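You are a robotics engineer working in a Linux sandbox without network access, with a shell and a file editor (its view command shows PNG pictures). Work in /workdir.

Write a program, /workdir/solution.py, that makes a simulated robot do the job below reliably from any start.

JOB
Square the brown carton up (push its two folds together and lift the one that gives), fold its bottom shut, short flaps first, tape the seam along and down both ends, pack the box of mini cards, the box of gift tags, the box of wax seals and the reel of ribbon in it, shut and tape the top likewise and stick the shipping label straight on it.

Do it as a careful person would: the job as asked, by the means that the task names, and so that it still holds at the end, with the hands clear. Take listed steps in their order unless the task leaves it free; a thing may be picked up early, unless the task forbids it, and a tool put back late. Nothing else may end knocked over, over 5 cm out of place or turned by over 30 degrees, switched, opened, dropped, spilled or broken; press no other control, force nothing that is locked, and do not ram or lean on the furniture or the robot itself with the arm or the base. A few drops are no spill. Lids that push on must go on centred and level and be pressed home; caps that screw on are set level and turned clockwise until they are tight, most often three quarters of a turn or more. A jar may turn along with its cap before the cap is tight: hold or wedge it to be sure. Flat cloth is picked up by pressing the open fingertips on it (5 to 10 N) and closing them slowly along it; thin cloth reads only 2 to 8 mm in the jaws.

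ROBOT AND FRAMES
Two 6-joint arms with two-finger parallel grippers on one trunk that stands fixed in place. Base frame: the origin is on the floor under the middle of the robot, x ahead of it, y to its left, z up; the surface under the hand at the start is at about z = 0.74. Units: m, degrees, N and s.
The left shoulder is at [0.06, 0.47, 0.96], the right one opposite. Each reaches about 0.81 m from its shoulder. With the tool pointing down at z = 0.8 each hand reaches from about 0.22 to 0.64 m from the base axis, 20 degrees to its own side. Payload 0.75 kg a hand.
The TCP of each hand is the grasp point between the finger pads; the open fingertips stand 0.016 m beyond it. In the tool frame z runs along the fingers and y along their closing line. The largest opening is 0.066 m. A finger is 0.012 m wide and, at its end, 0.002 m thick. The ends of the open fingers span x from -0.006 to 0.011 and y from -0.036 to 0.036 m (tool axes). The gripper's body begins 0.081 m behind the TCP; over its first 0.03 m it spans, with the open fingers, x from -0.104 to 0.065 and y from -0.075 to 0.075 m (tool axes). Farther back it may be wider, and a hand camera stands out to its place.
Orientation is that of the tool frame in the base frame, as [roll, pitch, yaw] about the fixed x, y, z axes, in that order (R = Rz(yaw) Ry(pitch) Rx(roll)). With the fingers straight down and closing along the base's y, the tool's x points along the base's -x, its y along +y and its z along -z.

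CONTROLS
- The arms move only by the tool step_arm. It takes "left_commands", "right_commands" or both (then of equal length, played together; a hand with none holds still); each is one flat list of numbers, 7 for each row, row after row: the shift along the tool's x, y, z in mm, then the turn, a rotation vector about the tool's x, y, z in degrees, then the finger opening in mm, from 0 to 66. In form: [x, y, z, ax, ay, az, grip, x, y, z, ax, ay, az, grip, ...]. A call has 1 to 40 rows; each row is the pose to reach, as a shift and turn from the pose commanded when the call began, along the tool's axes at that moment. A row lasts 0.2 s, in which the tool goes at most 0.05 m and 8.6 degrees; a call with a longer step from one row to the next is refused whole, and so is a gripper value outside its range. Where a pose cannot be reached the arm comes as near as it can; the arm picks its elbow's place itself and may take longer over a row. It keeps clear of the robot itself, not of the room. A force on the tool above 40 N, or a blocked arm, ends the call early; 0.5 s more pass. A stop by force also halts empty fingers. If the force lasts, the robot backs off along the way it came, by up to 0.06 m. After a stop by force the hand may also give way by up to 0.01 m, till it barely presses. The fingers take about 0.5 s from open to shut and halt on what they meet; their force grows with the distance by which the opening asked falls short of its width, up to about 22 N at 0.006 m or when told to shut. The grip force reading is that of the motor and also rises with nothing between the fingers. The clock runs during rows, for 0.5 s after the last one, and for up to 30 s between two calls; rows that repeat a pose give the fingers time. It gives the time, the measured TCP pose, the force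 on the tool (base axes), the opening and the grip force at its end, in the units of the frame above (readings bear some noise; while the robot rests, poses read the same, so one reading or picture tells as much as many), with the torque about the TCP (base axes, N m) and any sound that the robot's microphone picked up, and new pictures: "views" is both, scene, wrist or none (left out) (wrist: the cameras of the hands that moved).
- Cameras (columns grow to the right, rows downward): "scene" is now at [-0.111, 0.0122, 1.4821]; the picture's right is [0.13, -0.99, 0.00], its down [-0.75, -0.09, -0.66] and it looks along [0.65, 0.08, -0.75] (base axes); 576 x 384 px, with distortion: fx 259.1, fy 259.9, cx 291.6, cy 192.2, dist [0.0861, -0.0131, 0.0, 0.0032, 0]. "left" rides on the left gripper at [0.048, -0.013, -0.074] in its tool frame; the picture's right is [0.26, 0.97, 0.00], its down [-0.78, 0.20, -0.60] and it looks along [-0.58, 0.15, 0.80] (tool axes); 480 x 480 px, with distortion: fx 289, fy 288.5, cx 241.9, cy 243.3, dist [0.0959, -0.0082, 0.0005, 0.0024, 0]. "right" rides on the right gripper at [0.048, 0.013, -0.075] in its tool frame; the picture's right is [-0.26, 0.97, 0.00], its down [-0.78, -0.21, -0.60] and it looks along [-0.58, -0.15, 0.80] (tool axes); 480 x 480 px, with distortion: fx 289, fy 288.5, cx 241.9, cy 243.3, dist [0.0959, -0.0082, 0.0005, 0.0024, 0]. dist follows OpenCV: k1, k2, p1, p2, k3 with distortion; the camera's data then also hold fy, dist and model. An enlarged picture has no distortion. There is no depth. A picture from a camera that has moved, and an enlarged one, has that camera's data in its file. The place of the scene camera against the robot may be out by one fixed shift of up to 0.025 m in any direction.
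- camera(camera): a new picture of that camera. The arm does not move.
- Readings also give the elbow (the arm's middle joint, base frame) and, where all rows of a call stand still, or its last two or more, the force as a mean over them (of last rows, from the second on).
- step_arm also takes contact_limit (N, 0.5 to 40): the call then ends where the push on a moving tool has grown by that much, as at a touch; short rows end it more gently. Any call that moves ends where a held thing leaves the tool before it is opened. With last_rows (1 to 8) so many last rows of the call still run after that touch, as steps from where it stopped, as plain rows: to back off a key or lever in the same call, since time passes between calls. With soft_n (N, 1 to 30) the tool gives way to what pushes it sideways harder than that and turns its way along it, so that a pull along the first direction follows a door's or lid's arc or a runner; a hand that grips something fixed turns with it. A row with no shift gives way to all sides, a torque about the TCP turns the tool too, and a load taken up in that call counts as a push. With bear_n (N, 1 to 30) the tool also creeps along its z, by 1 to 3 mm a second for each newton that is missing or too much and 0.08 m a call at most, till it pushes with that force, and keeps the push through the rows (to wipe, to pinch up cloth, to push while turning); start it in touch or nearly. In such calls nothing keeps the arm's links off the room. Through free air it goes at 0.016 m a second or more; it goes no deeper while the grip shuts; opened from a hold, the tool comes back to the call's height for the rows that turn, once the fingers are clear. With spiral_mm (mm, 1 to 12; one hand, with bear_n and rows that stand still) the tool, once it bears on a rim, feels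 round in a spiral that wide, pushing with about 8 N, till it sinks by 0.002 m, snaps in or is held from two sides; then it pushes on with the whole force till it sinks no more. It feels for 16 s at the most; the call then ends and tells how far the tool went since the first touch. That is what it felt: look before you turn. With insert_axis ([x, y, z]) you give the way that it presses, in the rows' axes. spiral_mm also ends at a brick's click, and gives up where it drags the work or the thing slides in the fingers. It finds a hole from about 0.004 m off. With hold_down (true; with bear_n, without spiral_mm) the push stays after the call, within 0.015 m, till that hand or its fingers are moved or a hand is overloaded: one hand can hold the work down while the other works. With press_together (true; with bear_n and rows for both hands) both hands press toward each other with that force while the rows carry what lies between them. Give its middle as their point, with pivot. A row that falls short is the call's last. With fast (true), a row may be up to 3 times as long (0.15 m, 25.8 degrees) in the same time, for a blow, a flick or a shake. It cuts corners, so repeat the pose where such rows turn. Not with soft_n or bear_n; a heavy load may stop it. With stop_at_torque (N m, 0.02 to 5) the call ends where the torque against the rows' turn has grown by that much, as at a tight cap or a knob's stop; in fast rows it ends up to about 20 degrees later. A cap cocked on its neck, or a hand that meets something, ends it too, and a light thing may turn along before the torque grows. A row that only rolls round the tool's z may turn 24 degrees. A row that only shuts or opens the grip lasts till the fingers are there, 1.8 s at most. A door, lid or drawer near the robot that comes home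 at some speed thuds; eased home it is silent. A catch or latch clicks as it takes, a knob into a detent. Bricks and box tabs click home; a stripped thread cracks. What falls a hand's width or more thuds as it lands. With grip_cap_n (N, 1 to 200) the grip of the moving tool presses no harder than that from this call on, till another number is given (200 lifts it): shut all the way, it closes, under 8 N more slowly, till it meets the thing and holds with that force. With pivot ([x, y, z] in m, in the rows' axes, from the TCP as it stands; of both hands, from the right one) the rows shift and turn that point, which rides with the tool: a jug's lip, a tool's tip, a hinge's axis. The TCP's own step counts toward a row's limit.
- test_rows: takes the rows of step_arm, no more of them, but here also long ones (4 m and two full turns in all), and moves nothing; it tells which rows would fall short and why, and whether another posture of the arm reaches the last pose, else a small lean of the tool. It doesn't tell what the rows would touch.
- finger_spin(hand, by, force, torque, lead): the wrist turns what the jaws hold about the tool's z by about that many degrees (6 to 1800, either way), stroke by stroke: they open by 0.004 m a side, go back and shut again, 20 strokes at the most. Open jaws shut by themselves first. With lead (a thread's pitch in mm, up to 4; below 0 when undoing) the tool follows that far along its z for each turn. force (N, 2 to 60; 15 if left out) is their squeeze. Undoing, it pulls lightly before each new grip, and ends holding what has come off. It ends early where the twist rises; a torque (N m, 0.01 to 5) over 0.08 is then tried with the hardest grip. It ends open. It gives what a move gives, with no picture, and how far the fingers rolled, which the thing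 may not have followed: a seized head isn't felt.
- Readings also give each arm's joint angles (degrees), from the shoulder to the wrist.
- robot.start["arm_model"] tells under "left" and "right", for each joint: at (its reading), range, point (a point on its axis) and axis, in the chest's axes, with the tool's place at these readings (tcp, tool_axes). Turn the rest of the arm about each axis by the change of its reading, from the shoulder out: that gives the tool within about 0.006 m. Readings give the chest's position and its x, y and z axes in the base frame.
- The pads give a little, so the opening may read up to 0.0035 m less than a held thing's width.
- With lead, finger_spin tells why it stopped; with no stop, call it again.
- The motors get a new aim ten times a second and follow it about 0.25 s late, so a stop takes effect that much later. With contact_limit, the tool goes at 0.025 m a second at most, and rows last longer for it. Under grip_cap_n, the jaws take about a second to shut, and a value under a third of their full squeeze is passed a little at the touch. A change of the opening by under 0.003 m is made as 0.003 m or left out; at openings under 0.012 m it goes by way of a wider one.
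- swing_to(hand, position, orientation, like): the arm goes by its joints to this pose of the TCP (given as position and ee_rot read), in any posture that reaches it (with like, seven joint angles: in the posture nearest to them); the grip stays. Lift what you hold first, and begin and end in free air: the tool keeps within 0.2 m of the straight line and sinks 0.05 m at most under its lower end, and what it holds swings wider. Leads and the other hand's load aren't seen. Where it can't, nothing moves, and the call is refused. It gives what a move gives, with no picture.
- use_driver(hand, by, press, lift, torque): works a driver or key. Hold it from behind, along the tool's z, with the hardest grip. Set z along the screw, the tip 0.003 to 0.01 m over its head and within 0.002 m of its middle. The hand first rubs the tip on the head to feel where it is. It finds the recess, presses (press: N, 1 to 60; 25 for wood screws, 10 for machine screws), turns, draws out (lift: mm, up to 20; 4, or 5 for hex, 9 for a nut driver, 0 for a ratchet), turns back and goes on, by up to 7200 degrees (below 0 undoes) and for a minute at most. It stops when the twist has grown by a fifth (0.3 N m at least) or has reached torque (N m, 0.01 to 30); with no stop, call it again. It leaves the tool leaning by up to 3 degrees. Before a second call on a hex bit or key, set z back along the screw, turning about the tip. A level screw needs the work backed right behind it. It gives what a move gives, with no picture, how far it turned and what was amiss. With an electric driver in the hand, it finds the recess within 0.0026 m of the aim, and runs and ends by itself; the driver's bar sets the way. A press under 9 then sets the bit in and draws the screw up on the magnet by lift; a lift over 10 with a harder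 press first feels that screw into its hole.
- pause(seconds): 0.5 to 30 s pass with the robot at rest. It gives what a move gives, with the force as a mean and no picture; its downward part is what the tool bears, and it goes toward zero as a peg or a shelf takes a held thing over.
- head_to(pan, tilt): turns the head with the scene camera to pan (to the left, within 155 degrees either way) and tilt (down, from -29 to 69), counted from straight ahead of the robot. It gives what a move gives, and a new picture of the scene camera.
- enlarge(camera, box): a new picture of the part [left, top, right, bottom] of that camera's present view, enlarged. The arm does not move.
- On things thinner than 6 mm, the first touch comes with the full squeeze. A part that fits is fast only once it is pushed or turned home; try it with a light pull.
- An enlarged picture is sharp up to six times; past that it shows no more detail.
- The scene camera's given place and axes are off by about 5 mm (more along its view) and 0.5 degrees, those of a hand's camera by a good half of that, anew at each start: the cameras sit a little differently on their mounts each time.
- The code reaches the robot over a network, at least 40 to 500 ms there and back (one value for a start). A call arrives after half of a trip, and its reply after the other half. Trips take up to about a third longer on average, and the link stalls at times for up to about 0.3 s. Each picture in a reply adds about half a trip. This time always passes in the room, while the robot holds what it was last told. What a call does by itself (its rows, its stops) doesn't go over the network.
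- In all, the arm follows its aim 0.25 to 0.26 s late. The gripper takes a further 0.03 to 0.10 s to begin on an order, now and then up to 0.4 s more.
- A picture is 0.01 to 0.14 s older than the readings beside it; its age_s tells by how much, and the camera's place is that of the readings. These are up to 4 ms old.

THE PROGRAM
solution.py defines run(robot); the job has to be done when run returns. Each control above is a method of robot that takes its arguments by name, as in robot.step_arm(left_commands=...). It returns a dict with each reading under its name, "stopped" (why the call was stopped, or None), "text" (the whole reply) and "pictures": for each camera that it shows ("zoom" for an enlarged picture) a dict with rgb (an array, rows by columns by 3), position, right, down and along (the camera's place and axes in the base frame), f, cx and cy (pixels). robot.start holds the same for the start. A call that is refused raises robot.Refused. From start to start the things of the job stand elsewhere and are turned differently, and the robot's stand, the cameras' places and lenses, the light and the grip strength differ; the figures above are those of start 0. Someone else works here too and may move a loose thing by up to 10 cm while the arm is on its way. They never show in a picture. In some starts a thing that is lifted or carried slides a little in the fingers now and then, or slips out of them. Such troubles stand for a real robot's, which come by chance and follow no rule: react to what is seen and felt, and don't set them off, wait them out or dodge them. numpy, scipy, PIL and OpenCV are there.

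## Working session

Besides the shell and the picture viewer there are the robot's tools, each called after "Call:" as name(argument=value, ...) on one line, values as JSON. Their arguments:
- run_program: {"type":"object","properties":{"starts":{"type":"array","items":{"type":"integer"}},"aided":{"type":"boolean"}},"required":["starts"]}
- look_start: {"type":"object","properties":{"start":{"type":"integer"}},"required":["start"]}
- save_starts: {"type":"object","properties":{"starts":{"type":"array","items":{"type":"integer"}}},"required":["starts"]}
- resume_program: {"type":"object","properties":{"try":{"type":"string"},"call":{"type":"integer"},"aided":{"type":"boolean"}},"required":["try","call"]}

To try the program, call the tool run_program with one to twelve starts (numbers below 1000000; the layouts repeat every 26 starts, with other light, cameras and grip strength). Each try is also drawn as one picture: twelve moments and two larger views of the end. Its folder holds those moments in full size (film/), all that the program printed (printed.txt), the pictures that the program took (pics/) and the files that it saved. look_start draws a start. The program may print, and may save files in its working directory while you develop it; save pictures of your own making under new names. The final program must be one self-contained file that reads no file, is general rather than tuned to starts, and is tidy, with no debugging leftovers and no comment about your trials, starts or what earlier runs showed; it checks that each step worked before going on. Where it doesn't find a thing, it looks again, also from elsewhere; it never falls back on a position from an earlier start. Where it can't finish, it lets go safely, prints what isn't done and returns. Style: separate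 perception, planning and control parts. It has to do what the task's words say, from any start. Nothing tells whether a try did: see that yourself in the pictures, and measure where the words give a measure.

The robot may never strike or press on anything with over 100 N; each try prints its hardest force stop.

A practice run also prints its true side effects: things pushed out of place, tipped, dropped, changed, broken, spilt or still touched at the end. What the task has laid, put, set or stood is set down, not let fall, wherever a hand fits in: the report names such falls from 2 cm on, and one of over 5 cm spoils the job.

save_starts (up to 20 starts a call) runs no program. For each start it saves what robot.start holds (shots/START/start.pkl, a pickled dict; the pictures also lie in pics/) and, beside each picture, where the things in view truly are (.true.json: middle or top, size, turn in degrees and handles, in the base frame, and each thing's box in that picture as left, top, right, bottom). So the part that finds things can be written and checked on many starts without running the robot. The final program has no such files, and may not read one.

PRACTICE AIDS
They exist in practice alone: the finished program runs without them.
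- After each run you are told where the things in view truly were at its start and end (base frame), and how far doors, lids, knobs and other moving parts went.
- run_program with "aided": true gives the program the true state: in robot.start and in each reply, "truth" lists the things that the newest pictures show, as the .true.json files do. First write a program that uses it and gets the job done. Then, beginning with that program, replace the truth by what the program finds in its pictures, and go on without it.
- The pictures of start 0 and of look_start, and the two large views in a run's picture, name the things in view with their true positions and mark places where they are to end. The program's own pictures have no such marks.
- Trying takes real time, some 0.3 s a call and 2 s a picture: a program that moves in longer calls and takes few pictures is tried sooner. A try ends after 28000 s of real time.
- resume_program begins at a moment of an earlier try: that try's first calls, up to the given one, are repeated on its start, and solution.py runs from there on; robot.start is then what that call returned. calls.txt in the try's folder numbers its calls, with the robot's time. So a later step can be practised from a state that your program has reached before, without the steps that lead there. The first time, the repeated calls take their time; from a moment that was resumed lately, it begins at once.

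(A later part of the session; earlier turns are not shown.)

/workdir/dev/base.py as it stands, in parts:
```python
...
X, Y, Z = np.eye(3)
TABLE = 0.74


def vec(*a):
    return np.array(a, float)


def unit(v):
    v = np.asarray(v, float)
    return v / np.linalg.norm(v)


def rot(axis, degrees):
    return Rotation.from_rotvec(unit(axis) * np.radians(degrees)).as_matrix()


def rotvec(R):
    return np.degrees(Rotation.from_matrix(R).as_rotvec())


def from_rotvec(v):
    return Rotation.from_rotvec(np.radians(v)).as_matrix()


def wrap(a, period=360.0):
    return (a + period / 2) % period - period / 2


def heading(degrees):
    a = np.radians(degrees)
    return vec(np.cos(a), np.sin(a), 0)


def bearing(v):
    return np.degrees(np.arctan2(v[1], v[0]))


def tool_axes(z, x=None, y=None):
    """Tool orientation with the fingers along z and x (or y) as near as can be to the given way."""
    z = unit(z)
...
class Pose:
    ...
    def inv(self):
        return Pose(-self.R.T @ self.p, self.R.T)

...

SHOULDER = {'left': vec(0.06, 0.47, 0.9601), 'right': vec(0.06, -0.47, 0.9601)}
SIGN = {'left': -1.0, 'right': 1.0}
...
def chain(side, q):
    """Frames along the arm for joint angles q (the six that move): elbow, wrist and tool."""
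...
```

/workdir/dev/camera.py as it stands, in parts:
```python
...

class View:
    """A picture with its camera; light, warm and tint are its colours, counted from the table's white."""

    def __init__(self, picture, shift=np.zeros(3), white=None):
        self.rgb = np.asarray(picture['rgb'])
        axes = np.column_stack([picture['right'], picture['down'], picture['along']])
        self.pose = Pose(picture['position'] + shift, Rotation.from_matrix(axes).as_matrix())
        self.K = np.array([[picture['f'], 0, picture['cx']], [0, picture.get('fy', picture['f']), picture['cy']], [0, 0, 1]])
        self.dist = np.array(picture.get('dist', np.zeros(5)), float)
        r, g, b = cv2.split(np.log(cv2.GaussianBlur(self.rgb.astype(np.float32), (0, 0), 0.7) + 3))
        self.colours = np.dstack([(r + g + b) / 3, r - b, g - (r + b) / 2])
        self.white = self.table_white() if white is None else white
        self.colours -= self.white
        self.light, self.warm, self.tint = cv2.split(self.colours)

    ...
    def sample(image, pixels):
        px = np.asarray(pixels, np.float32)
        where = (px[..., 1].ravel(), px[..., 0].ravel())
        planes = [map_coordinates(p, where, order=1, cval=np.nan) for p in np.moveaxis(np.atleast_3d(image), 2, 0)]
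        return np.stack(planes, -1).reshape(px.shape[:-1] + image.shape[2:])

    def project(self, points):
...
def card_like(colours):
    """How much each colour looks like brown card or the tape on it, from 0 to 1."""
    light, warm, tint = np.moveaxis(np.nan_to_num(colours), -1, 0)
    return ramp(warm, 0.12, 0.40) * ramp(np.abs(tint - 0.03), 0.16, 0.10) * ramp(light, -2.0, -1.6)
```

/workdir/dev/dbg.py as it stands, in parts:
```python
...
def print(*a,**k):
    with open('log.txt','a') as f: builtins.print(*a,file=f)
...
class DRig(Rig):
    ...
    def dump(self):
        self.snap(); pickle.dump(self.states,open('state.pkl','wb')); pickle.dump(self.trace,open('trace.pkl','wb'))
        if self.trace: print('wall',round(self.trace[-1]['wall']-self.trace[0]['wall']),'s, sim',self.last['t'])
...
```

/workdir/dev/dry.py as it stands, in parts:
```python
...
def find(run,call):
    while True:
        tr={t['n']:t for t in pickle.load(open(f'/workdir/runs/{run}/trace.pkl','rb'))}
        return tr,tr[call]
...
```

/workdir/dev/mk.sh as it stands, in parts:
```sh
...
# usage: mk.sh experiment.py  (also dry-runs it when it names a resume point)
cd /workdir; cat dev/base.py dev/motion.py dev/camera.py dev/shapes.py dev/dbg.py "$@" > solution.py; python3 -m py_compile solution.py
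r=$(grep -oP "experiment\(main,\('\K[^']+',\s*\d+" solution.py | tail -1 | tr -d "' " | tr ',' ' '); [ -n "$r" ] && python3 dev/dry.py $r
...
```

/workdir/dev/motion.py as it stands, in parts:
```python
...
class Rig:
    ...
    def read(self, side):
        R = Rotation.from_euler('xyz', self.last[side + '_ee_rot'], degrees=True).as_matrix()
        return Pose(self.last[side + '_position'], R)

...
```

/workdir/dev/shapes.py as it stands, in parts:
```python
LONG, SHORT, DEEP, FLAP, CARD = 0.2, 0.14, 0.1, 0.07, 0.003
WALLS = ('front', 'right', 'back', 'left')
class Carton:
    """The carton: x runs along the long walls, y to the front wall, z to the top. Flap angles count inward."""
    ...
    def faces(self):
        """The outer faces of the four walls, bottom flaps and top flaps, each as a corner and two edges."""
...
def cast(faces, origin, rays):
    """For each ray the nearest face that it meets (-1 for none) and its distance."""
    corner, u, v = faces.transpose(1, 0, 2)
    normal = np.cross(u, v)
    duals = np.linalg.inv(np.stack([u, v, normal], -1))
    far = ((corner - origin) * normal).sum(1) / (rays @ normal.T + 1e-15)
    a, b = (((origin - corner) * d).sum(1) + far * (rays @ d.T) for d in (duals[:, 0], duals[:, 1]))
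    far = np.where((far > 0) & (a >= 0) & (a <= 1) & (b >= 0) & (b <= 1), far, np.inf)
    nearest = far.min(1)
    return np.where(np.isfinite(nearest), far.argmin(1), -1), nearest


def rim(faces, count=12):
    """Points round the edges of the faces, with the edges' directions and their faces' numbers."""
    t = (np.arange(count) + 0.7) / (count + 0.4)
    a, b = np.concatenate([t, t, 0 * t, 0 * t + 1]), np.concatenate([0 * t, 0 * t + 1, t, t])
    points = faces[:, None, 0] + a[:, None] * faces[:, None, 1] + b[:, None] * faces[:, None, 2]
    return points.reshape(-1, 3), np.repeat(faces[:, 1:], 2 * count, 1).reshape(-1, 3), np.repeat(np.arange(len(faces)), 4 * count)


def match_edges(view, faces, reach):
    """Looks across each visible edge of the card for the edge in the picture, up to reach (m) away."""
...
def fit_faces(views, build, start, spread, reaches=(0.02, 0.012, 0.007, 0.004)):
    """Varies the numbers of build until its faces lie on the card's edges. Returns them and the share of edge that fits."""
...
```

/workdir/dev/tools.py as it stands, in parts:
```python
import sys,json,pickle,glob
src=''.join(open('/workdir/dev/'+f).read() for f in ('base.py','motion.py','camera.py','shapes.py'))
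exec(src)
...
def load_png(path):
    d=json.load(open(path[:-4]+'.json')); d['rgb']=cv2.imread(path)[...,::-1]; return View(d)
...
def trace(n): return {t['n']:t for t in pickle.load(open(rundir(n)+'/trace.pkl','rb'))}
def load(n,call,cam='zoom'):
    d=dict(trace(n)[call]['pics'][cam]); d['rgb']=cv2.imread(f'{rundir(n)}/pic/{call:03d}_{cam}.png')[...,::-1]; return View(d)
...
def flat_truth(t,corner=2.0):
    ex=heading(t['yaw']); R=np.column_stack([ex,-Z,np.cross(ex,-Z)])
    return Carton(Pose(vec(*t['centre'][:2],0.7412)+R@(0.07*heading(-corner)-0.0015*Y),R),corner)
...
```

```bash
cd /workdir && cat > /tmp/c3.py <<'E'
exec(open('/workdir/dev/tools.py').read())
import warnings; warnings.filterwarnings('ignore')
D=[]
for d in sorted(glob.glob('/workdir/runs/044_*')):
    tr=pickle.load(open(d+'/trace.pkl','rb')); st=pickle.load(open(d+'/state.pkl','rb'))
    c=st[0]['truth']['brown carton']; C=flat_truth(c); last=None; ims=[]
    for t in tr:
        if 'left_position' in t['reply']: last=t['reply']
        for cam,p in t.get('pics',{}).items():
            if cam not in('left','right'): continue
            p=dict(p); p['rgb']=cv2.imread(f"{d}/pic/{t['n']:03d}_{cam}.png")[...,::-1]; v=View(p)
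            def corr(x): # world as seen -> rotation about camera
                R=from_rotvec(x[3:]); return Pose(v.pose.p+x[:3]-R@v.pose.p,R)
            build=lambda x: Carton(corr(x)@C.pose,2.0).faces()
            best=None
            for r in ((0.04,0.025,0.015,0.008,0.004,0.003),(0.02,0.012,0.007,0.004,0.003)):
                x,sh=fit_faces([v],build,np.zeros(6),[.02,.02,.02,5,5,5],r)
                if best is None or sh>best[1]: best=x,sh
            x,sh=best
            m=match_edges(v,build(x),0.003); n=int((m[3]>0.2).sum())
            T=Pose(last[cam+'_position'],Rotation.from_euler('xyz',last[cam+'_ee_rot'],degrees=True).as_matrix())
            D.append(dict(run=d,n=t['n'],side=cam,q=np.delete(np.array(last[cam+'_joint angles'],float),2),T=(T.p,T.R),cam=(v.pose.p,v.pose.R),x=x,share=sh,count=n,
               K=(v.K,v.dist),pts=rim(C.faces())[0][m[0]],normal=m[1],px=m[2],w=m[3],scale=m[4]))
            E=corr(x).inv(); e=(E@T).p-T.p
            if '_start3' in d: print(t['n'],cam[0],D[-1]['q'].round().astype(int),round(sh,2),n,(1000*e).round(1),rotvec(E.R).round(1))
pickle.dump(D,open('/tmp/c3.pkl','wb'))
print(np.round([d['share'] for d in D],1))
E
python3 /tmp/c3.py
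```

```text
6 l [  63   37   80  -44   20 -140] 0.63 85 [-2.8 -0.4  6.9] [ 0.5 -1.8 -1.9]
9 l [  72   35   77  -61   35 -121] 0.67 93 [-2.2  2.2  7.9] [ 0.7 -1.  -2.5]
12 l [  52   35   75   -4   36 -114] 0.75 80 [-0.1  2.7  4.2] [ 0.4 -2.1 -2. ]
15 l [  63   46   63  -45   43 -102] 0.67 66 [-3.3  5.   4.5] [-0.2 -1.3 -2.7]
18 l [  61   27   96  -99    5 -103] 0.81 99 [-6.1  3.3  2.7] [ 0.1 -1.8 -2. ]
21 l [ 48  34  76  -2  45 -88] 0.58 79 [-3.2  8.1  3.4] [ 0.  -2.  -1.4]
24 l [ 52  32  68 -12  64 -87] 0.69 83 [-5.2  4.5  6.1] [ 0.6 -2.  -2.2]
27 l [ 58  38  69 -21  51 -77] 0.65 78 [-6.9  3.9  2.9] [ 0.6 -2.2 -1.7]
30 l [ 70  30  81 -55  50 -75] 0.68 82 [-6.9  7.1  1.8] [ 0.3 -1.7 -2.5]
33 l [ 49  40  68  26  69 -27] 0.77 95 [-6.   6.8  0.1] [-1.1 -1.8 -1.4]
36 l [ 73  34  79 -36  70 -17] 0.59 79 [-6.1  6.5 -0. ] [ 0.2 -0.3 -2.1]
39 l [45 39 71 42 70 -1] 0.79 98 [-3.3  4.4  0.8] [-1.4 -1.7 -1.7]
42 l [ 58  28 102 104  20   4] 0.59 62 [-0.   7.1  2.8] [-0.2 -1.4 -1.5]
45 l [37 52 63 67 72  7] 0.86 68 [-0.7 -0.5  1.3] [-0.8 -2.  -0.7]
48 l [38 52 64 68 75  8] 0.88 89 [-4.   7.3  1.2] [-1.7 -2.3 -1. ]
51 l [58 21 95 16 49  9] 0.69 96 [-5.6  6.8 -1.6] [-1.2 -1.6 -2.3]
54 l [ 73  39  68 -11  65  42] 0.66 91 [-9.3  4.5  2.4] [-0.4 -0.5 -2.6]
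57 l [43 42 78 74 54 42] 0.58 61 [1.8 5.3 1.2] [-1.4 -1.5 -0.5]
60 l [63 38 69 14 43 66] 0.79 72 [-5.6 -0.1  4.5] [-0.6 -1.3 -2. ]
63 l [ 76  42  68 -30  38 141] 0.7 87 [-6.1 -5.1  5.7] [ 0.4 -0.7 -2. ]
66 l [ 44  43  64  39  37 156] 0.72 95 [5.6 3.  6. ] [-0.  -2.2 -1.1]
69 l [ 39  41  68  40  39 165] 0.88 110 [2.6 3.7 4.9] [-0.1 -2.6 -1.2]
73 r [  37   42   54    0   76 -152] 0.64 54 [-8.   1.8  0.4] [ 1.9  1.4 -2.1]
76 r [  67   27   83  -42   56 -152] 0.57 74 [ 0.7 -7.5 -5.7] [ 1.2  2.  -3.3]
79 r [  28   25   92    7   44 -151] 0.59 66 [-1.6 -7.2 -2.6] [ 3.4  1.9 -3.7]
82 r [  34   18   98    3   42 -150] 0.64 58 [ 1.2 -3.3  0.3] [ 2.2  2.4 -2.9]
85 r [  21   17   97    9   64 -110] 0.84 106 [-0.3 -1.5  1.1] [ 2.7  2.3 -3.4]
88 r [  23   20   95    9   62 -105] 0.72 90 [-2.1  0.2  0.5] [ 2.7  2.1 -3.5]
91 r [ 74  36  89 -62  77 -77] 0.77 84 [ 0.9 -9.8 -7.2] [ 1.1  1.9 -4.5]
94 r [ 57  12 113 -50  47 -75] 0.66 87 [ 2.  -3.2 -3.2] [ 0.6  2.9 -4.5]
97 r [ 35  18 101   1  67 -52] 0.76 75 [-0.5  2.   3. ] [ 1.9  2.6 -3.5]
100 r [ 64  -2 132 -73  51 -41] 0.81 105 [  2.3 -12.2  -4.9] [ 2.1  2.5 -3.6]
103 r [ 44  30  72   1  97 -25] 0.69 78 [0.7 4.2 4.5] [ 1.2  3.  -2.8]
106 r [ 26  10 115  32  58 -24] 0.63 71 [7.5 1.4 7.9] [ 2.1  2.6 -3.6]
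109 r [  2   4 141  71  71 -24] 0.94 113 [14.6 -4.3  8.2] [ 2.1  1.7 -3.5]
112 r [ 36  20  91   9  80 -24] 0.64 77 [1.9 2.8 4.3] [ 2.   2.7 -3.2]
115 r [60 13 97  0 71 39] 0.48 63 [-2.5  3.5  0.2] [ 1.3  2.1 -3.9]
118 r [ 51   2 120  20  39  58] 0.78 103 [3.3 2.6 3.2] [ 1.3  2.2 -3.8]
121 r [36 18 96 33 56 74] 0.83 102 [2.4 7.4 4.4] [ 0.4  1.3 -3.3]
124 r [57 34 70  1 76 82] 0.7 88 [-2.3  4.2 -4.3] [ 0.3  1.2 -2.6]
127 r [57 28 74  6 74 82] 0.82 103 [-1.   7.7 -2.6] [ 0.   1.7 -3.1]
130 r [55 34 65  6 83 91] 0.84 103 [-0.2  5.4 -0.5] [ 0.4  1.7 -2.9]
133 r [ 52  22  80   9  56 115] 0.93 112 [ 0.7  1.6 -1.7] [ 0.8  2.  -2.9]
136 r [ 67  35  74 -18  60 138] 0.72 98 [ 1.5 -0.7 -2.4] [ 0.8  2.2 -3.4]
[0.9 0.7 0.6 0.6 0.8 0.7 0.6 0.8 0.7 0.8 0.8 0.9 1.  0.7 0.5 0.7 0.6 0.7 0.8 0.7 0.7 0.6 0.9 0.8 0.6 0.8 0.9 0.8 0.7 0.8 0.9 0.8 0.7 0.8 0.7 0.6 0.8 0.8 0.8 0.8 0.6 0.6 0.9 0.9 0.6 0.7 0.8 0.7 0.8
 0.6 0.7 0.6 0.7 0.8 0.6 0.8 0.6 0.9 0.9 0.7 0.7 0.6 0.8 0.7 0.7 0.9 0.6 0.6 0.6 0.6 0.8 0.7 0.8 0.7 0.8 0.8 0.7 0.6 0.9 0.6 0.5 0.8 0.8 0.7 0.8 0.8 0.9 0.7 0.6 0.6 0.8 0.7 0.6 0.7 0.6 0.7 0.8 0.8
 0.8 0.8 0.8 0.7 0.7 0.8 0.6 0.7 0.8 0.8 0.8 0.6 0.6 0.7 0.6 0.7 0.6 0.6 0.6 0.8 0.6 0.7 0.9 0.8 0.8 0.8 0.7 0.6 0.7 0.8 0.9 0.7 0.8 0.6 0.9 0.6 0.6 0.7 0.7 0.6 0.5 0.8 0.8 0.8 1.  0.8 0.9 0.5 0.7
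 0.6 0.6 0.7 0.7 0.7 0.7 0.7 0.6 0.8 0.7 0.7 0.6 0.8 0.8 0.9 0.6 0.8 0.7 0.7 0.8 0.7 0.7 0.7 0.6 0.8 0.7 0.7 0.9 0.7]
```

```bash
cd /workdir && cat > /tmp/c4.py <<'E'
exec(open('/workdir/dev/tools.py').read())
D=pickle.load(open('/tmp/c3.pkl','rb'))
def frames(side,q):
    s=SIGN[side]; R1=rot(Z,s*q[0]); e,w,T=chain(side,q); R3=R1@rot(Y,q[1]+q[2]); R4=R3@rot(Z,s*q[3])
    return [(SHOULDER[side],s*Z),(SHOULDER[side],R1@Y),(e,R1@Y),(w,s*R3@Z),(w,R4@Y),(w,s*T.R[:,2])],e,w,T
def torques(side,q):
    ax,e,w,T=frames(side,q); S=SHOULDER[side]
    m=[(5.3,e,1),(7.3,0.38*e+0.62*w,2),(7.4,w+0.11*T.R[:,2]-0.012*T.R[:,0],5)]
    return np.array([sum(np.cross(p-o,-f*Z)@a for f,p,k in m if k>=j) for j,(o,a) in enumerate(ax)])
for d in D:
    d['tau']=torques(d['side'],d['q']); d['T']=Pose(*d['T']); d['cam']=Pose(*d['cam']); d['mount']=d['T'].inv()@d['cam']
    d['J']=frames(d['side'],d['q'])[0]
    v=View.__new__(View); v.K,v.dist=d['K']; d['v']=v
def tool(d,dq):
    T=d['T']; w=sum(a*x for (o,a),x in zip(d['J'],dq)); p=sum(np.cross(a,T.p-o)*np.radians(x) for (o,a),x in zip(d['J'],dq))
    return Pose(T.p+p,from_rotvec(w)@T.R)
def res(d,dq,mt):
    v=d['v']; v.pose=tool(d,dq)@d['mount']@Pose(mt[:3]/1000,from_rotvec(mt[3:]))
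    return ((v.project(d['pts'])-d['px'])*d['normal']).sum(1)/d['scale']*1000*(d['w']>0.2)
if __name__=='__main__':
  groups={}
  for d in D: groups.setdefault((d['run'],d['side']),[]).append(d)
  for mode in ('off','flex','both'):
    for k,G in groups.items():
        def dq(x,d): return x[:6]+(x[12:18]*d['tau'] if mode!='off' else 0)+(x[18:24]*np.tanh(d['tau']/0.03) if mode=='both' else 0)
        def f(x): return np.concatenate([res(d,dq(x,d),x[6:12]) for d in G]+[x[:6]/2,x[6:9]/1,x[9:12]/0.15,x[12:]/1.0])
        r=least_squares(f,np.zeros(24),loss='soft_l1',f_scale=1.0); x=r.x
        errs=[]
        for d in G:
            R=from_rotvec(d['x'][3:]); E=Pose(d['cam'].p+d['x'][:3]-R@d['cam'].p,R)
            cam=tool(d,dq(x,d))@d['mount']@Pose(x[6:9]/1000,from_rotvec(x[9:12])); mid=d['pts'].mean(0)
            errs.append((cam@(d['cam'].inv()@(E@mid))-mid)*1000)
        print(mode,k[0][-7:],k[1][0],'med',np.median(np.abs(r.fun[r.fun!=0])).round(2),'rms',np.sqrt(np.mean(np.square(errs),0)).round(1),'off',x[:6].round(1),'mt',x[6:12].round(1),*((x[12:18].round(2),x[18:].round(2)) if mode!='off' else ()))
E
python3 /tmp/c4.py
```

```text
off start12 l med 0.96 rms [1.  1.8 1.3] off [-0.4  0.4 -0.9  1.1  1.5 -1.9] mt [-0.3  0.3  2.3 -0.1 -0.1  0.1]
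off start12 r med 0.8 rms [0.6 0.9 1.1] off [ 1.3  0.5 -0.7 -3.6  0.5  5.3] mt [ 0.5 -2.3  2.7  0.1 -0.   0.5]
off _start3 l med 1.0 rms [1.5 1.6 1.3] off [ 0.1  0.   0.2 -0.1 -0.7 -2.3] mt [-0.3 -1.  -7.9  0.2  0.1  0.1]
off _start3 r med 0.92 rms [1.5 1.3 1.1] off [-1.1  0.4 -0.5  2.9  0.5  1.5] mt [ 3.1 -0.3 -1.9 -0.4  0.1  0.1]
off _start5 l med 0.88 rms [1.1 1.6 0.9] off [ 1.1  0.3 -0.2 -4.4  0.5  0.1] mt [ 1.1  0.3  1.7  0.   0.2 -0.1]
off _start5 r med 0.95 rms [1.  1.3 1.1] off [ 0.1 -0.2  0.4 -0.5 -0.2 -0.4] mt [ 0.9 -5.  -5.  -0.3 -0.3 -0.2]
off _start9 l med 1.01 rms [1.1 1.8 1.4] off [-0.9 -0.4  0.1  1.9  1.1  0.7] mt [-2.5 -0.5 -4.7 -0.2 -0.1  0.3]
off _start9 r med 1.1 rms [0.9 1.5 1.3] off [ 1.   0.3 -0.4 -4.4  1.3 -1.4] mt [-1.7 -1.4  8.4 -0.1 -0.   0. ]
flex start12 l med 0.94 rms [1.  1.8 1.3] off [-0.4  0.7 -0.8  1.1  1.5 -2. ] mt [-0.3  0.6  1.2 -0.2 -0.   0.1] [ 0.   -0.01 -0.04 -0.35 -0.14  0.98] [0. 0. 0. 0. 0. 0.]
flex start12 r med 0.79 rms [0.6 0.8 1.1] off [ 1.3  0.3 -0.7 -3.6  0.5  5.4] mt [ 0.5 -2.4  3.2  0.2  0.   0.4] [-0.   -0.   -0.    0.17  0.05  0.68] [0. 0. 0. 0. 0. 0.]
flex _start3 l med 0.94 rms [1.4 1.4 1.4] off [ 0.1 -1.2  0.7 -0.1 -0.9 -2.3] mt [-0.5 -2.  -4.9  0.3  0.1  0.1] [ 0.    0.06  0.02  0.67  0.23 -0.27] [0. 0. 0. 0. 0. 0.]
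flex _start3 r med 0.9 rms [1.5 1.3 1.1] off [-1.1  0.5 -0.3  2.9  0.6  1.6] mt [ 3.  -0.1 -2.4 -0.4  0.1  0. ] [-0.    0.01 -0.09 -0.11 -0.15  0.16] [0. 0. 0. 0. 0. 0.]
flex _start5 l med 0.88 rms [1.  1.5 0.7] off [ 1.1  0.5  0.1 -4.4  0.5  0.2] mt [ 0.9 -0.3  3.   0.   0.2 -0. ] [-0.   -0.05 -0.04  0.33  0.39  0.32] [0. 0. 0. 0. 0. 0.]
flex _start5 r med 0.95 rms [0.9 1.3 1.1] off [ 0.1 -0.3  0.2 -0.5 -0.2 -0.3] mt [ 1.1 -5.2 -4.9 -0.3 -0.3 -0.3] [ 0.    0.01  0.09  0.04 -0.03  1.57] [0. 0. 0. 0. 0. 0.]
flex _start9 l med 1.0 rms [1.1 1.8 1.4] off [-1.  -0.3  0.1  1.9  1.1  0.6] mt [-2.3 -0.8 -4.1 -0.3 -0.1  0.2] [ 0.   -0.03  0.03  0.15 -0.    1.93] [0. 0. 0. 0. 0. 0.]
flex _start9 r med 0.86 rms [0.8 1.5 1.3] off [ 1.   1.8 -0.6 -4.5  1.5 -1.2] mt [-2.4 -0.   5.2 -0.1  0.2  0. ] [-0.   -0.1  -0.13 -0.46 -0.18 -2.22] [0. 0. 0. 0. 0. 0.]
both start12 l med 0.94 rms [1.  1.8 1.3] off [-0.4  0.6 -0.8  1.1  1.5 -2. ] mt [-0.4  0.7  1.1 -0.2 -0.   0.1] [ 0.   -0.01  0.   -0.24 -0.1   2.77] [ 0.    0.14 -0.19 -0.04 -0.03 -0.11]
both start12 r med 0.8 rms [0.6 0.8 1.1] off [ 1.3  0.3 -0.5 -3.6  0.5  5.4] mt [ 0.4 -2.5  3.2  0.2  0.   0.4] [ 0.    0.   -0.03  0.19 -0.13  1.12] [ 0.    0.07 -0.12 -0.01  0.04 -0.04]
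both _start3 l med 0.94 rms [1.4 1.3 1.4] off [ 0.1 -0.9  0.5 -0.1 -0.9 -2.3] mt [-0.5 -2.1 -4.8  0.3  0.1  0.1] [-0.    0.06  0.05  0.88  0.2  -0.51] [-0.   -0.22  0.12 -0.07  0.    0.02]
both _start3 r med 0.87 rms [1.5 1.3 1.1] off [-1.1  0.5 -0.4  2.9  0.6  1.6] mt [ 3.  -0.  -2.5 -0.4  0.1  0. ] [-0.   -0.   -0.02 -0.11 -0.18 10.03] [-0.    0.11 -0.1   0.01 -0.01 -0.45]
both _start5 l med 0.87 rms [1.  1.5 0.7] off [ 1.1  0.4  0.1 -4.4  0.5  0.2] mt [ 1.  -0.3  3.   0.   0.1 -0. ] [ 0.   -0.05 -0.05  0.22  0.42  1.24] [-0.    0.1   0.03  0.03 -0.01 -0.06]
both _start5 r med 0.91 rms [1.  1.2 1.1] off [ 0.1 -0.1 -0.1 -0.5 -0.2 -0.4] mt [ 1.1 -5.4 -4.8 -0.3 -0.3 -0.2] [ 0.   -0.01  0.18  0.21 -0.84  0.2 ] [-0.   -0.04 -0.02 -0.03  0.1   0.1 ]
both _start9 l med 0.98 rms [1.1 1.8 1.4] off [-0.9 -0.2  0.   1.9  1.1  0.5] mt [-2.3 -0.9 -4.1 -0.3 -0.1  0.2] [-0.   -0.04  0.03  0.24 -0.1   3.3 ] [ 0.   -0.05  0.01 -0.04  0.03 -0.08]
both _start9 r med 0.86 rms [0.8 1.5 1.3] off [ 1.   1.4 -0.5 -4.5  1.5 -1.2] mt [-2.4 -0.   5.2 -0.1  0.2  0. ] [-0.   -0.1  -0.12 -0.37 -0.28  2.21] [ 0.    0.31 -0.13 -0.02  0.01 -0.25]
```

```bash
cd /workdir
python3 - <<'E'
import cv2,numpy as np
ims=[cv2.imread(f'/workdir/runs/044_start{s}/pic/003_scene.png') for s in (3,5,9,12)]
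cv2.imwrite('/workdir/out/m.png',np.vstack([np.hstack(ims[:2]),np.hstack(ims[2:])]))
E
```

```text
(no output)
```

View /workdir/out/m.png

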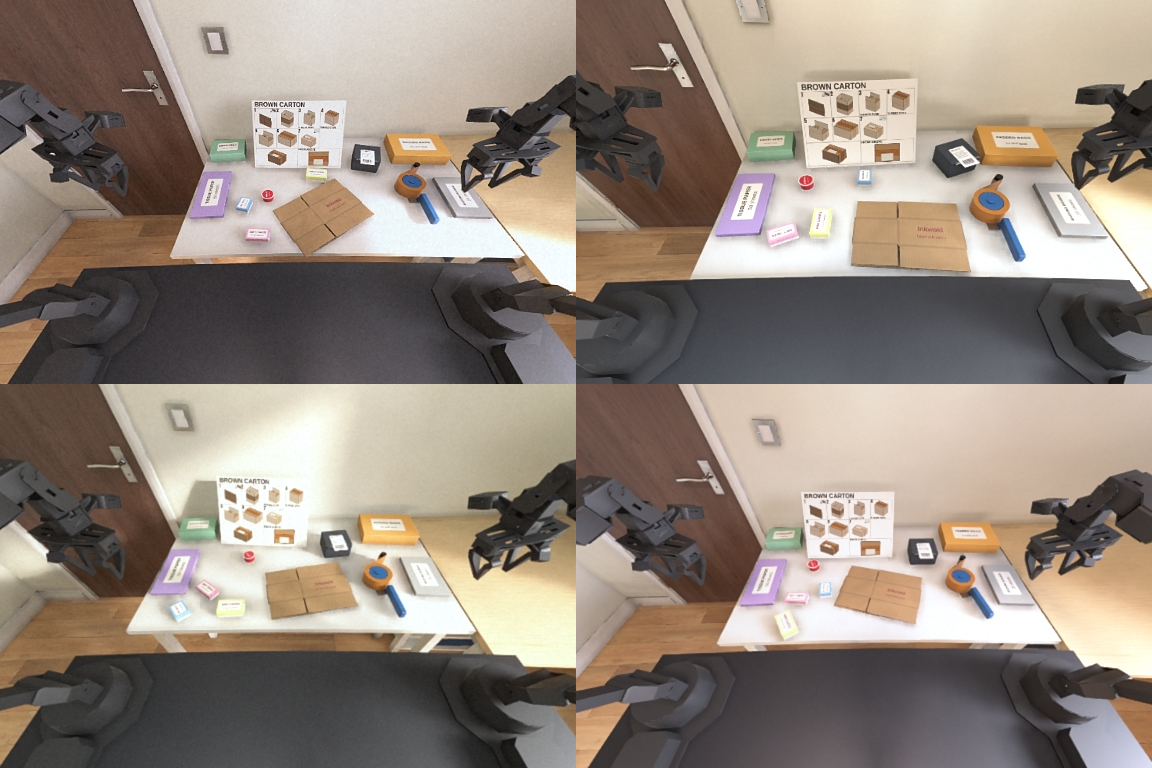

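```bash
cd /workdir && python3 - <<'E'
import re
b=open('dev/base.py').read()
b=b[:b.index('SHOULDER = ')]
b=b.replace('''def rot(axis, degrees):
    return Rotation.from_rotvec(unit(axis) * np.radians(degrees)).as_matrix()
''','''def rot(axis, degrees):
    return from_rotvec(unit(axis) * degrees)
''').replace('''def from_rotvec(v):
    return Rotation.from_rotvec(np.radians(v)).as_matrix()
''','''def from_rotvec(v):
    return cv2.Rodrigues(np.radians(np.asarray(v, float)))[0]


def cos(degrees):
    return np.cos(np.radians(degrees))


def sin(degrees):
    return np.sin(np.radians(degrees))


def norm(v):
    return np.linalg.norm(v, axis=-1)


def ramp(x, low, high):
    return np.clip((x - low) / (high - low), 0, 1)
''').replace('''    a = np.radians(degrees)
    return vec(np.cos(a), np.sin(a), 0)''','''    return vec(cos(degrees), sin(degrees), 0)''').replace('''TABLE = 0.74

''','''TABLE = 0.74


class Trouble(Exception):
    """A step has not worked."""

''',1)
b+='''def nudge(x):
    """The pose of a small shift (m) and turn (degrees), given as six numbers."""
    return Pose(x[:3], from_rotvec(x[3:]))


def level(x, y, z, yaw):
    return Pose(vec(x, y, z), rot(Z, yaw))


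SIDES = ('left', 'right')
SHOULDER = {'left': vec(0.06, 0.47, 0.9601), 'right': vec(0.06, -0.47, 0.9601)}
SIGN = {'left': -1.0, 'right': 1.0}
UPPER, UPPER_BEND, FORE, HAND, STRETCH = 0.3059, 11.3, 0.30, 0.1997, 0.598
LIMITS = np.array([[-175, 175], [-104, 70], [2, 178], [-175, 175], [-105, 126], [-175, 175]], float)
TIP = vec(0.0025, 0, 0.016)


def chain(side, q):
    """The elbow, the wrist and the tool's pose for joint angles q (the six that move)."""
    s = SIGN[side]
    R1 = rot(Z, s * q[0])
    elbow = SHOULDER[side] + R1 @ rot(Y, q[1] + UPPER_BEND) @ (UPPER * Z)
    R3 = R1 @ rot(Y, q[1] + q[2])
    wrist = elbow + R3 @ (FORE * Z)
    R6 = R3 @ rot(Z, s * q[3]) @ rot(Y, q[4]) @ rot(Z, s * q[5])
    return elbow, wrist, Pose(wrist + HAND * R6[:, 2], R6)


def reach_of(side, pose):
    """From the shoulder to the wrist."""
    return pose.p - HAND * pose.R[:, 2] - SHOULDER[side]


def solve(side, pose, like=None):
    """Joint angles for a tool pose, with the wrist bent the way that is nearest to like."""
    s, w = SIGN[side], reach_of(side, pose)
    d = np.clip(norm(w), 0.05, STRETCH)
    lean = np.degrees(np.arctan2(np.hypot(w[0], w[1]), w[2]) - np.arccos((UPPER ** 2 + d * d - FORE ** 2) / (2 * UPPER * d)))
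    bend = 180 - np.degrees(np.arccos((UPPER ** 2 + FORE ** 2 - d * d) / (2 * UPPER * FORE)))
    q0, q1, q2 = s * bearing(w), lean - UPPER_BEND, bend + UPPER_BEND
    M = (rot(Z, s * q0) @ rot(Y, q1 + q2)).T @ pose.R
    q3, q5 = s * bearing(M[:2, 2]), s * bearing(vec(-M[2, 0], M[2, 1]))
    q4 = np.degrees(np.arccos(np.clip(M[2, 2], -1, 1)))
    if like is not None and abs(wrap(q3 - like[3])) > 90:
        q3, q4, q5 = wrap(q3 + 180), -q4, wrap(q5 + 180)
    return vec(q0, q1, q2, q3, q4, q5)


def slack(side, pose):
    """How easily a pose is reached: degrees to the nearest joint limit, or as many half millimetres to full stretch."""
    q = solve(side, pose)
    return min((q - LIMITS[:, 0]).min(), (LIMITS[:, 1] - q).min(), 2000 * (STRETCH - norm(reach_of(side, pose))))


def pointing(pitch, azimuth, roll=0.0):
    """Tool orientation with the fingers dipped by pitch toward azimuth; at no roll the hand's camera is underneath."""
    return rot(Z, azimuth) @ rot(Y, 90 + pitch) @ rot(Z, roll)


def tip_at(point, R):
    return Pose(point - R @ TIP, R)


'''
open('dev/base.py','w').write(b)
c=open('dev/camera.py').read()
c=c[c.index('class View'):]
c=c.replace("def __init__(self, picture, shift=np.zeros(3), white=None):","def __init__(self, picture, white=None):").replace("picture['position'] + shift","picture['position']")
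open('dev/camera.py','w').write(c+'\n\n')
s=open('dev/shapes.py').read()
s=s.replace("np.where(np.isfinite(nearest), far.argmin(1), -1), nearest","np.where(nearest < 9, far.argmin(1), -1), nearest").replace("far, np.inf)","far, 9.0)")
open('dev/shapes.py','w').write(s+'\n\n')
E
cat > dev/find.py <<'E'
def ground_map(view, z, step=0.004):
    """The view as a map of the plane at height z: its points and their colours."""
    grid = np.stack(np.meshgrid(np.arange(0.16, 0.86, step), np.arange(-0.68, 0.68, step), [z], indexing='ij'), -1)[:, :, 0]
    return grid, view.sample(view.colours, view.project(grid))


def best_oblong(grid, likeness, length, width, ring, turns=np.arange(-90, 90, 5.0)):
    """Where on a map an oblong of this size stands out most from the ring round it: score, point and turn."""
    step = grid[1, 0, 0] - grid[0, 0, 0]
    n = int(np.hypot(length / 2 + ring, width / 2 + ring) / step) + 1
    x, y = np.mgrid[-n:n + 1, -n:n + 1] * step
    found = []
    for turn in turns:
        out = np.maximum(np.abs(x * cos(turn) + y * sin(turn)) - length / 2, np.abs(y * cos(turn) - x * sin(turn)) - width / 2)
        inside = ramp(out, step / 2, -step / 2)
        around = (1 - inside) * (out < ring)
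        score = cv2.filter2D(likeness.astype(np.float32), -1, inside / inside.sum() - around / around.sum(),
                             borderType=cv2.BORDER_CONSTANT)
        at = np.unravel_index(score.argmax(), score.shape)
        found.append((score[at], grid[at], turn))
    return max(found, key=lambda f: f[0])


def flat_carton(x, y, yaw):
    """The flat carton with its middle there and its back wall toward yaw."""
    way = heading(yaw)
    return Carton(Pose(vec(x, y, TABLE + 0.0052), np.column_stack([way, -Z, np.cross(Z, way)])), 2.0)


def find_flat(view):
    """Middle and direction of the flat carton, to half a turn, or None."""
    grid, colours = ground_map(view, TABLE + 0.008, 0.006)
    score, point, turn = best_oblong(grid, card_like(colours), LONG + SHORT, DEEP + 2 * FLAP, 0.02)
    return vec(point[0], point[1], turn) if score > 0.35 else None


def fit_flat(view, place):
    """Refines the flat carton's place, and tells its two ends apart by the slots between the upper flaps."""
    def build(x):
        return flat_carton(*x).faces()

    def slots(x):
        across = np.concatenate([np.linspace(0.06, 0.11, 12), -np.linspace(0.06, 0.11, 12)])
        points = np.stack(np.meshgrid((SHORT - LONG) / 2 + np.linspace(-0.014, 0.014, 29), across, [0]), -1)[:, :, 0]
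        light = view.sample(view.light, view.project(level(x[0], x[1], TABLE + 0.009, x[2]) @ points))
        return np.nanmedian(np.nanmedian(light, 1) - np.nanmin(light, 1))

    fits = [fit_faces([view], build, place + vec(0, 0, turn), (0.02, 0.02, 6)) for turn in (0, 180)]
    x, share = max(fits, key=lambda fit: slots(fit[0]))
    return vec(x[0], x[1], wrap(x[2])), share


def sight_flat(view, place):
    """Pairs points on the flat carton's edges, in its own frame, with the edges in a picture from an uncertain place."""
    carton = flat_carton(*place)

    def build(x):
        move = Pose(view.pose.p) @ nudge(x) @ Pose(-view.pose.p)
        return Carton(move @ carton.pose, carton.corner).faces()

    fits = [fit_faces([view], build, np.zeros(6), (0.02, 0.02, 0.02, 5, 5, 5), reaches)
            for reaches in ((0.04, 0.025, 0.015, 0.008, 0.004, 0.003), (0.02, 0.012, 0.007, 0.004, 0.003))]
    x, share = max(fits, key=lambda fit: fit[1])
    use, normal, px, weight, scale = match_edges(view, build(x), 0.003)
    keep = weight > 0.2
    if share < 0.45 or keep.sum() < 30:
        return None
    return rim(Carton(Pose(np.zeros(3)), carton.corner).faces())[0][use][keep], normal[keep] / scale[keep, None], px[keep]


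class Calibration:
    """The errors of the joints' zeros and of the cameras' mounts."""

    def __init__(self):
        self.zero = {s: np.zeros(6) for s in SIDES}
        self.mount = {camera: np.zeros(6) for camera in SIDES + ('scene',)}

    def correction(self, side, q):
        """The move from where a hand is read to where it is."""
        return chain(side, q + self.zero[side])[2] @ chain(side, q)[2].inv()

    def camera(self, name, pose, q):
        pose = pose @ nudge(self.mount[name])
        return self.correction(name, q) @ pose if name in SIDES else pose

    def fit(self, sights, place):
        """Sights are (camera, view, joints, edge pairs) of the flat carton. Returns its place and the typical miss."""
        zero, mount = vec(1.0, 0.5, 0.5, 3, 1.2, 3), vec(0.002, 0.002, 0.005, 0.3, 0.3, 0.3)
        spread = np.concatenate([zero, zero, mount, mount, (0.015, 0.015, 0.015, 0.5, 0.5, 0.5, 0.05, 0.05, 5)])

        def misses(x):
            values = x * spread
            self.zero = dict(zip(SIDES, values[:12].reshape(2, 6)))
            self.mount = dict(zip(SIDES + ('scene',), values[12:30].reshape(3, 6)))
            carton, parts = flat_carton(*(place + values[30:])).pose, []
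            for name, view, q, (points, normal, px) in sights:
                seen = view.pose @ self.camera(name, view.pose, q).inv() @ carton
                parts.append(((view.project(seen @ points) - px) * normal).sum(1) / 0.002)
            return np.concatenate(parts + [x])

        x = least_squares(misses, np.zeros(len(spread)), loss='soft_l1', f_scale=0.6, diff_step=None, max_nfev=25).x
        return place + (x * spread)[30:], 0.002 * np.median(np.abs(misses(x)[:-len(x)]))


E
sed -i "s/'camera.py','shapes.py'/'camera.py','shapes.py','find.py'/" dev/tools.py
cat > /tmp/c5.py <<'E'
exec(open('/workdir/dev/tools.py').read())
import time
def tru(s):
    t=json.load(open(glob.glob(f'/workdir/shots/{s}/pics/*scene.true.json')[0])); return {x['name']:x for x in t}
for s in range(26):
    v=load_png(glob.glob(f'/workdir/shots/{s}/pics/*scene.png')[0]); c=tru(s)['brown carton']; m=np.array(c['centre'])+0.07*heading(c['yaw'])
    p=find_flat(v)
    if p is None: print(s,None); continue
    x,sh=fit_flat(v,p); print(s,(1000*(x[:2]-m[:2])).round(),round(wrap(x[2]-c['yaw']),1),round(sh,2),end=' | ')
print()
for d in sorted(glob.glob('/workdir/runs/044_*')):
    tr=pickle.load(open(d+'/trace.pkl','rb')); c=pickle.load(open(d+'/state.pkl','rb'))[0]['truth']['brown carton']; m=np.array(c['centre'])+0.07*heading(c['yaw'])
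    S=[]
    for t in tr:
        if 'left_position' in t['reply']: last=t['reply']
        for cam,p in t.get('pics',{}).items():
            p=dict(p); p['rgb']=cv2.imread(f"{d}/pic/{t['n']:03d}_{cam}.png")[...,::-1]; v=View(p)
            if cam=='scene': place=fit_flat(v,find_flat(v))[0]; continue
            S.append(('scene' if cam=='zoom' else cam,v,None if cam=='zoom' else np.delete(np.array(last[cam+'_joint angles'],float),2),sight_flat(v,place)))
    print(d,'lost',sum(s[3] is None for s in S)); S=[s for s in S if s[3] is not None]
    full=Calibration(); t0=time.time(); pl,miss=full.fit(S,place); print(' all',(1000*(pl[:2]-m[:2])).round(1),round(pl[2]-c['yaw'],2),round(miss*1000,2),round(time.time()-t0),'s scene',full.mount['scene'])
    for n in (5,8):
        sub=[S[-1]]
        for side in SIDES:
            L=[s for s in S if s[0]==side]; ch=[L[0]]; f=lambda s:s[2][3:]*[1,2,0.6]
            while len(ch)<n: ch.append(max(L,key=lambda s:min(norm(f(s)-f(k)) for k in ch)))
            sub+=ch
        K=Calibration(); pl,miss=K.fit(sub,place); e={}
        for side in SIDES:
            E=[]
            for pitch,az in ((90,0),(35,0),(40,50),(40,-50),(65,30)):
                T=Pose(vec(0.4,-0.05,0.9),pointing(pitch,az+SIGN[side]*55)); q=solve(side,T)
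                E.append(1000*((K.correction(side,q)@T).p-(full.correction(side,q)@T).p))
            e[side]=np.abs(E).max(0).round(1)
        print('  n',n,(1000*(pl[:2]-m[:2])).round(1),round(pl[2]-c['yaw'],2),e)
E
python3 /tmp/c5.py
```

```text
Traceback (most recent call last):
  File "/tmp/c5.py", line 6, in <module>
    v=load_png(glob.glob(f'/workdir/shots/{s}/pics/*scene.png')[0]); c=tru(s)['brown carton']; m=np.array(c['centre'])+0.07*heading(c['yaw'])
                                                                       ~~~^^^
  File "/tmp/c5.py", line 4, in tru
    t=json.load(open(glob.glob(f'/workdir/shots/{s}/pics/*scene.true.json')[0])); return {x['name']:x for x in t}
                                                                                          ~^^^^^^^^
TypeError: string indices must be integers, not 'str'
```

```bash
cd /workdir && sed -i "s/return {x\['name'\]:x for x in t}/return {x['name']:x for x in t['things']}/" /tmp/c5.py && python3 /tmp/c5.py
```

```text
0 [ 4. -8.] -0.7 0.68 | 1 [10.  7.] 0.7 0.61 | 2 [-4. -7.] 0.1 0.65 | 3 [-41. 685.] -119.1 0.12 | 4 [-6.  2.] 0.6 0.62 | 5 [27.  2.] 0.8 0.86 | 6 [-10.  -1.] -0.7 0.7 | 7 [-3.  4.] 1.0 0.57 | 8 [8. 4.] -1.1 0.5 | 9 [ 9. -8.] -0.6 0.84 | 10 [10.  3.] -0.3 0.92 | Traceback (most recent call last):
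  File "/tmp/c5.py", line 6, in <module>
    v=load_png(glob.glob(f'/workdir/shots/{s}/pics/*scene.png')[0]); c=tru(s)['brown carton']; m=np.array(c['centre'])+0.07*heading(c['yaw'])
                                                                       ~~~~~~^^^^^^^^^^^^^^^^
KeyError: 'brown carton'
```

```bash
cd /workdir && python3 - <<'E'
s=open('dev/find.py').read()
s=s.replace("best_oblong(grid, card_like(colours), LONG + SHORT, DEEP + 2 * FLAP, 0.02)","best_oblong(grid, card_like(colours) - table_like(colours), LONG + SHORT, DEEP + 2 * FLAP, 0.03)").replace("if score > 0.35 else","if score > 1.0 else")
open('dev/find.py','w').write(s)
s=open('dev/camera.py').read().rstrip()+'''


def table_like(colours):
    light, warm, tint = np.moveaxis(np.nan_to_num(colours, nan=-2), -1, 0)
    return ramp(np.abs(warm), 0.25, 0.12) * ramp(np.abs(tint), 0.12, 0.06) * ramp(light, -0.7, -0.4)


'''
open('dev/camera.py','w').write(s)
s=open('/tmp/c5.py').read()
s=s.replace("c=tru(s)['brown carton']; m=","c=tru(s).get('brown carton')\n    if c is None: continue\n    m=")
open('/tmp/c5.py','w').write(s)
E
python3 /tmp/c5.py
```

```text
0 [ 4. -8.] -0.7 0.68 | 1 [10.  7.] 0.7 0.61 | 2 [-4. -7.] 0.1 0.65 | 3 [24. -5.] -0.8 0.36 | 4 [-6.  2.] 0.6 0.62 | 5 [28.  2.] 0.9 0.84 | 6 [-10.  -1.] -0.7 0.7 | 7 [-3.  4.] 1.0 0.57 | 8 [8. 4.] -1.1 0.5 | 9 [ 9. -8.] -0.6 0.84 | 10 [10.  3.] -0.3 0.92 | 12 [-1.  5.] 0.7 0.6 | 13 [5. 3.] -1.4 0.84 | 14 [11. -9.] -0.6 0.74 | 15 [-8. -6.] -0.4 0.9 | 16 [-2.  0.] -2.1 0.58 | 17 [ 17. -10.] 0.4 0.82 | 18 [13. 20.] 0.1 0.83 | 19 [-7.  1.] -0.3 0.89 | 20 [ 1. -3.] -0.0 0.56 | 21 [ 5. -1.] 0.1 0.87 | 22 [13. 11.] -0.6 0.5 | 24 [-0. -7.] 0.2 0.89 | 25 [ 28. -10.] -0.4 0.85 | 
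/workdir/runs/044_start12 lost 0
 all [-1.5  1.6] 0.65 0.81 20 s scene [ 0.0086 -0.0158 -0.009  -1.0339 -0.2831  0.2336]
  n 5 [-2.  -0.1] 0.48 {'left': array([1.5, 1.1, 0.3]), 'right': array([0.9, 0.7, 1.5])}
  n 8 [-2.   0.2] 0.55 {'left': array([1.1, 1.1, 0.3]), 'right': array([0.6, 0.6, 1.1])}
/workdir/runs/044_start3 lost 1
 all [ 4.4 -6. ] -0.44 0.88 19 s scene [-0.0273 -0.0036  0.0213 -0.9879  1.8277  0.4107]
  n 5 [ 5.5 -5.3] -0.45 {'left': array([1.2, 1.1, 0.8]), 'right': array([0.2, 0.6, 0.7])}
  n 8 [ 3.2 -3.6] -0.47 {'left': array([0.4, 1. , 1.5]), 'right': array([2.6, 2. , 0.9])}
/workdir/runs/044_start5 lost 0
 all [1.3 0.4] 0.84 0.87 25 s scene [-0.0012 -0.0032 -0.0063 -1.4129  0.1806 -0.1891]
  n 5 [ 5.8 -1.7] 1.06 {'left': array([3.5, 1.4, 3.8]), 'right': array([6.7, 3.2, 1. ])}
  n 8 [ 2.7 -0.1] 1.08 {'left': array([1.7, 0.5, 0.5]), 'right': array([1.9, 0.5, 0.9])}
/workdir/runs/044_start9 lost 0
 all [-5.  -3.7] 0.3 0.88 21 s scene [-0.0061 -0.0002  0.0009 -0.5155  0.1856 -0.3462]
  n 5 [-2.8 -2.6] 0.34 {'left': array([1.8, 0.7, 1. ]), 'right': array([1.4, 1.3, 3.7])}
  n 8 [-4.5 -3.4] 0.16 {'left': array([0.2, 0.6, 0.8]), 'right': array([0.1, 0.2, 0.3])}
```

```bash
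cd /workdir && cat > /tmp/c6.py <<'E'
exec(open('/workdir/dev/tools.py').read())
ALL=[]
for d in sorted(glob.glob('/workdir/runs/044_*')):
    tr=pickle.load(open(d+'/trace.pkl','rb')); c=pickle.load(open(d+'/state.pkl','rb'))[0]['truth']['brown carton']; m=np.array(c['centre'])+0.07*heading(c['yaw'])
    S=[]; place=vec(m[0],m[1],c['yaw'])
    for t in tr:
        if 'left_position' in t['reply']: last=t['reply']
        for cam,p in t.get('pics',{}).items():
            p=dict(p); p['rgb']=cv2.imread(f"{d}/pic/{t['n']:03d}_{cam}.png")[...,::-1]; v=View(p)
            if cam=='scene': continue
            S.append(('scene' if cam=='zoom' else cam,v,None if cam=='zoom' else np.delete(np.array(last[cam+'_joint angles'],float),2),sight_flat(v,place)))
    S=[s for s in S if s[3] is not None]
    K=Calibration(); pl,miss=K.fit(S,place)
    for name,v,q,(pts,n,px) in S:
        v.pose=K.camera(name,v.pose,q); ALL.append((name,v,flat_carton(*pl).pose,pts,n,px))
import copy
for a in ALL: a[1].colours=a[1].light=a[1].warm=a[1].tint=None
pickle.dump([(n,(v.rgb,v.K,v.dist,v.pose.p,v.pose.R),(C.p,C.R),pts,nn,px) for n,v,C,pts,nn,px in ALL],open('/tmp/c6.pkl','wb'))
E
python3 /tmp/c6.py; cat > /tmp/c7.py <<'E'
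exec(open('/workdir/dev/tools.py').read())
A=pickle.load(open('/tmp/c6.pkl','rb')); F=Carton(Pose(np.zeros(3)),2.0).faces(); P,W,O=rim(F); rows={}
for name,(rgb,K,dist,p,R),C,pts,n,px in A:
    v=View.__new__(View); v.K,v.dist,v.pose=K,dist,Pose(p,R); C=Pose(*C)
    idx=[norm(P-q).argmin() for q in pts]; r=((px-v.project(C@pts))*n).sum(1)
    for i,q,nn,rr in zip(idx,pts,n,r):
        a=np.cross(unit(W[i]),Y); a=X if abs(a[0])>0.5 else Z
        J=[(v.project(C@(q+0.001*e))-v.project(C@q))@nn/0.001 for e in (a,-Y)]
        rows.setdefault((O[i],i%48//12),[]).append((*J,rr,*q))
for k,r in sorted(rows.items()):
    r=np.array(r)
    if len(r)<150: continue
    x=least_squares(lambda x:np.append(r[:,:2]@x-1000*r[:,2],x*0.5),[0,0],loss='soft_l1',f_scale=0.5)
    print(['wall','bot','top'][k[0]//4],WALLS[k[0]%4],'edge',k[1],len(r),'at',(1000*r[:,3:].mean(0)).round(1),'in-plane, up',x.x.round(1),'res',np.median(abs(x.fun)).round(2))
E
python3 /tmp/c7.py
```

```text
wall back edge 2 1706 at [172.   -5.4   0. ] in-plane, up [ 0.8 -0.7] res 0.36
wall left edge 3 1550 at [-172.1   -0.5   -0.3] in-plane, up [ 0.1 -1.6] res 0.44
bot front edge 1 425 at [ -76.     5.4 -120. ] in-plane, up [-0.2  0.9] res 0.39
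bot front edge 2 385 at [-170.     5.4  -84.8] in-plane, up [2.  1.7] res 0.5
bot back edge 1 1561 at [  67.2   -5.4 -120. ] in-plane, up [-0.9  0.4] res 0.47
bot back edge 2 1468 at [170.   -5.4 -83.6] in-plane, up [-1.1 -0.1] res 0.45
bot left edge 1 1115 at [ -95.7   -3.2 -117. ] in-plane, up [-2.3 -2.1] res 0.4
bot left edge 3 979 at [-167.1   -0.7  -80. ] in-plane, up [-0.6 -0.3] res 0.38
top front edge 2 386 at [-170.     5.4   84.6] in-plane, up [1.5 2.7] res 0.42
top back edge 1 1722 at [ 67.7  -5.4 120. ] in-plane, up [1.3 0. ] res 0.44
top back edge 2 1653 at [170.   -5.4  84.3] in-plane, up [-0.9 -0.1] res 0.41
top left edge 1 1377 at [-96.4  -3.1 117. ] in-plane, up [ 2.2 -1.4] res 0.45
top left edge 3 1008 at [-167.1   -0.7   81.9] in-plane, up [-0.4 -0.4] res 0.36
```

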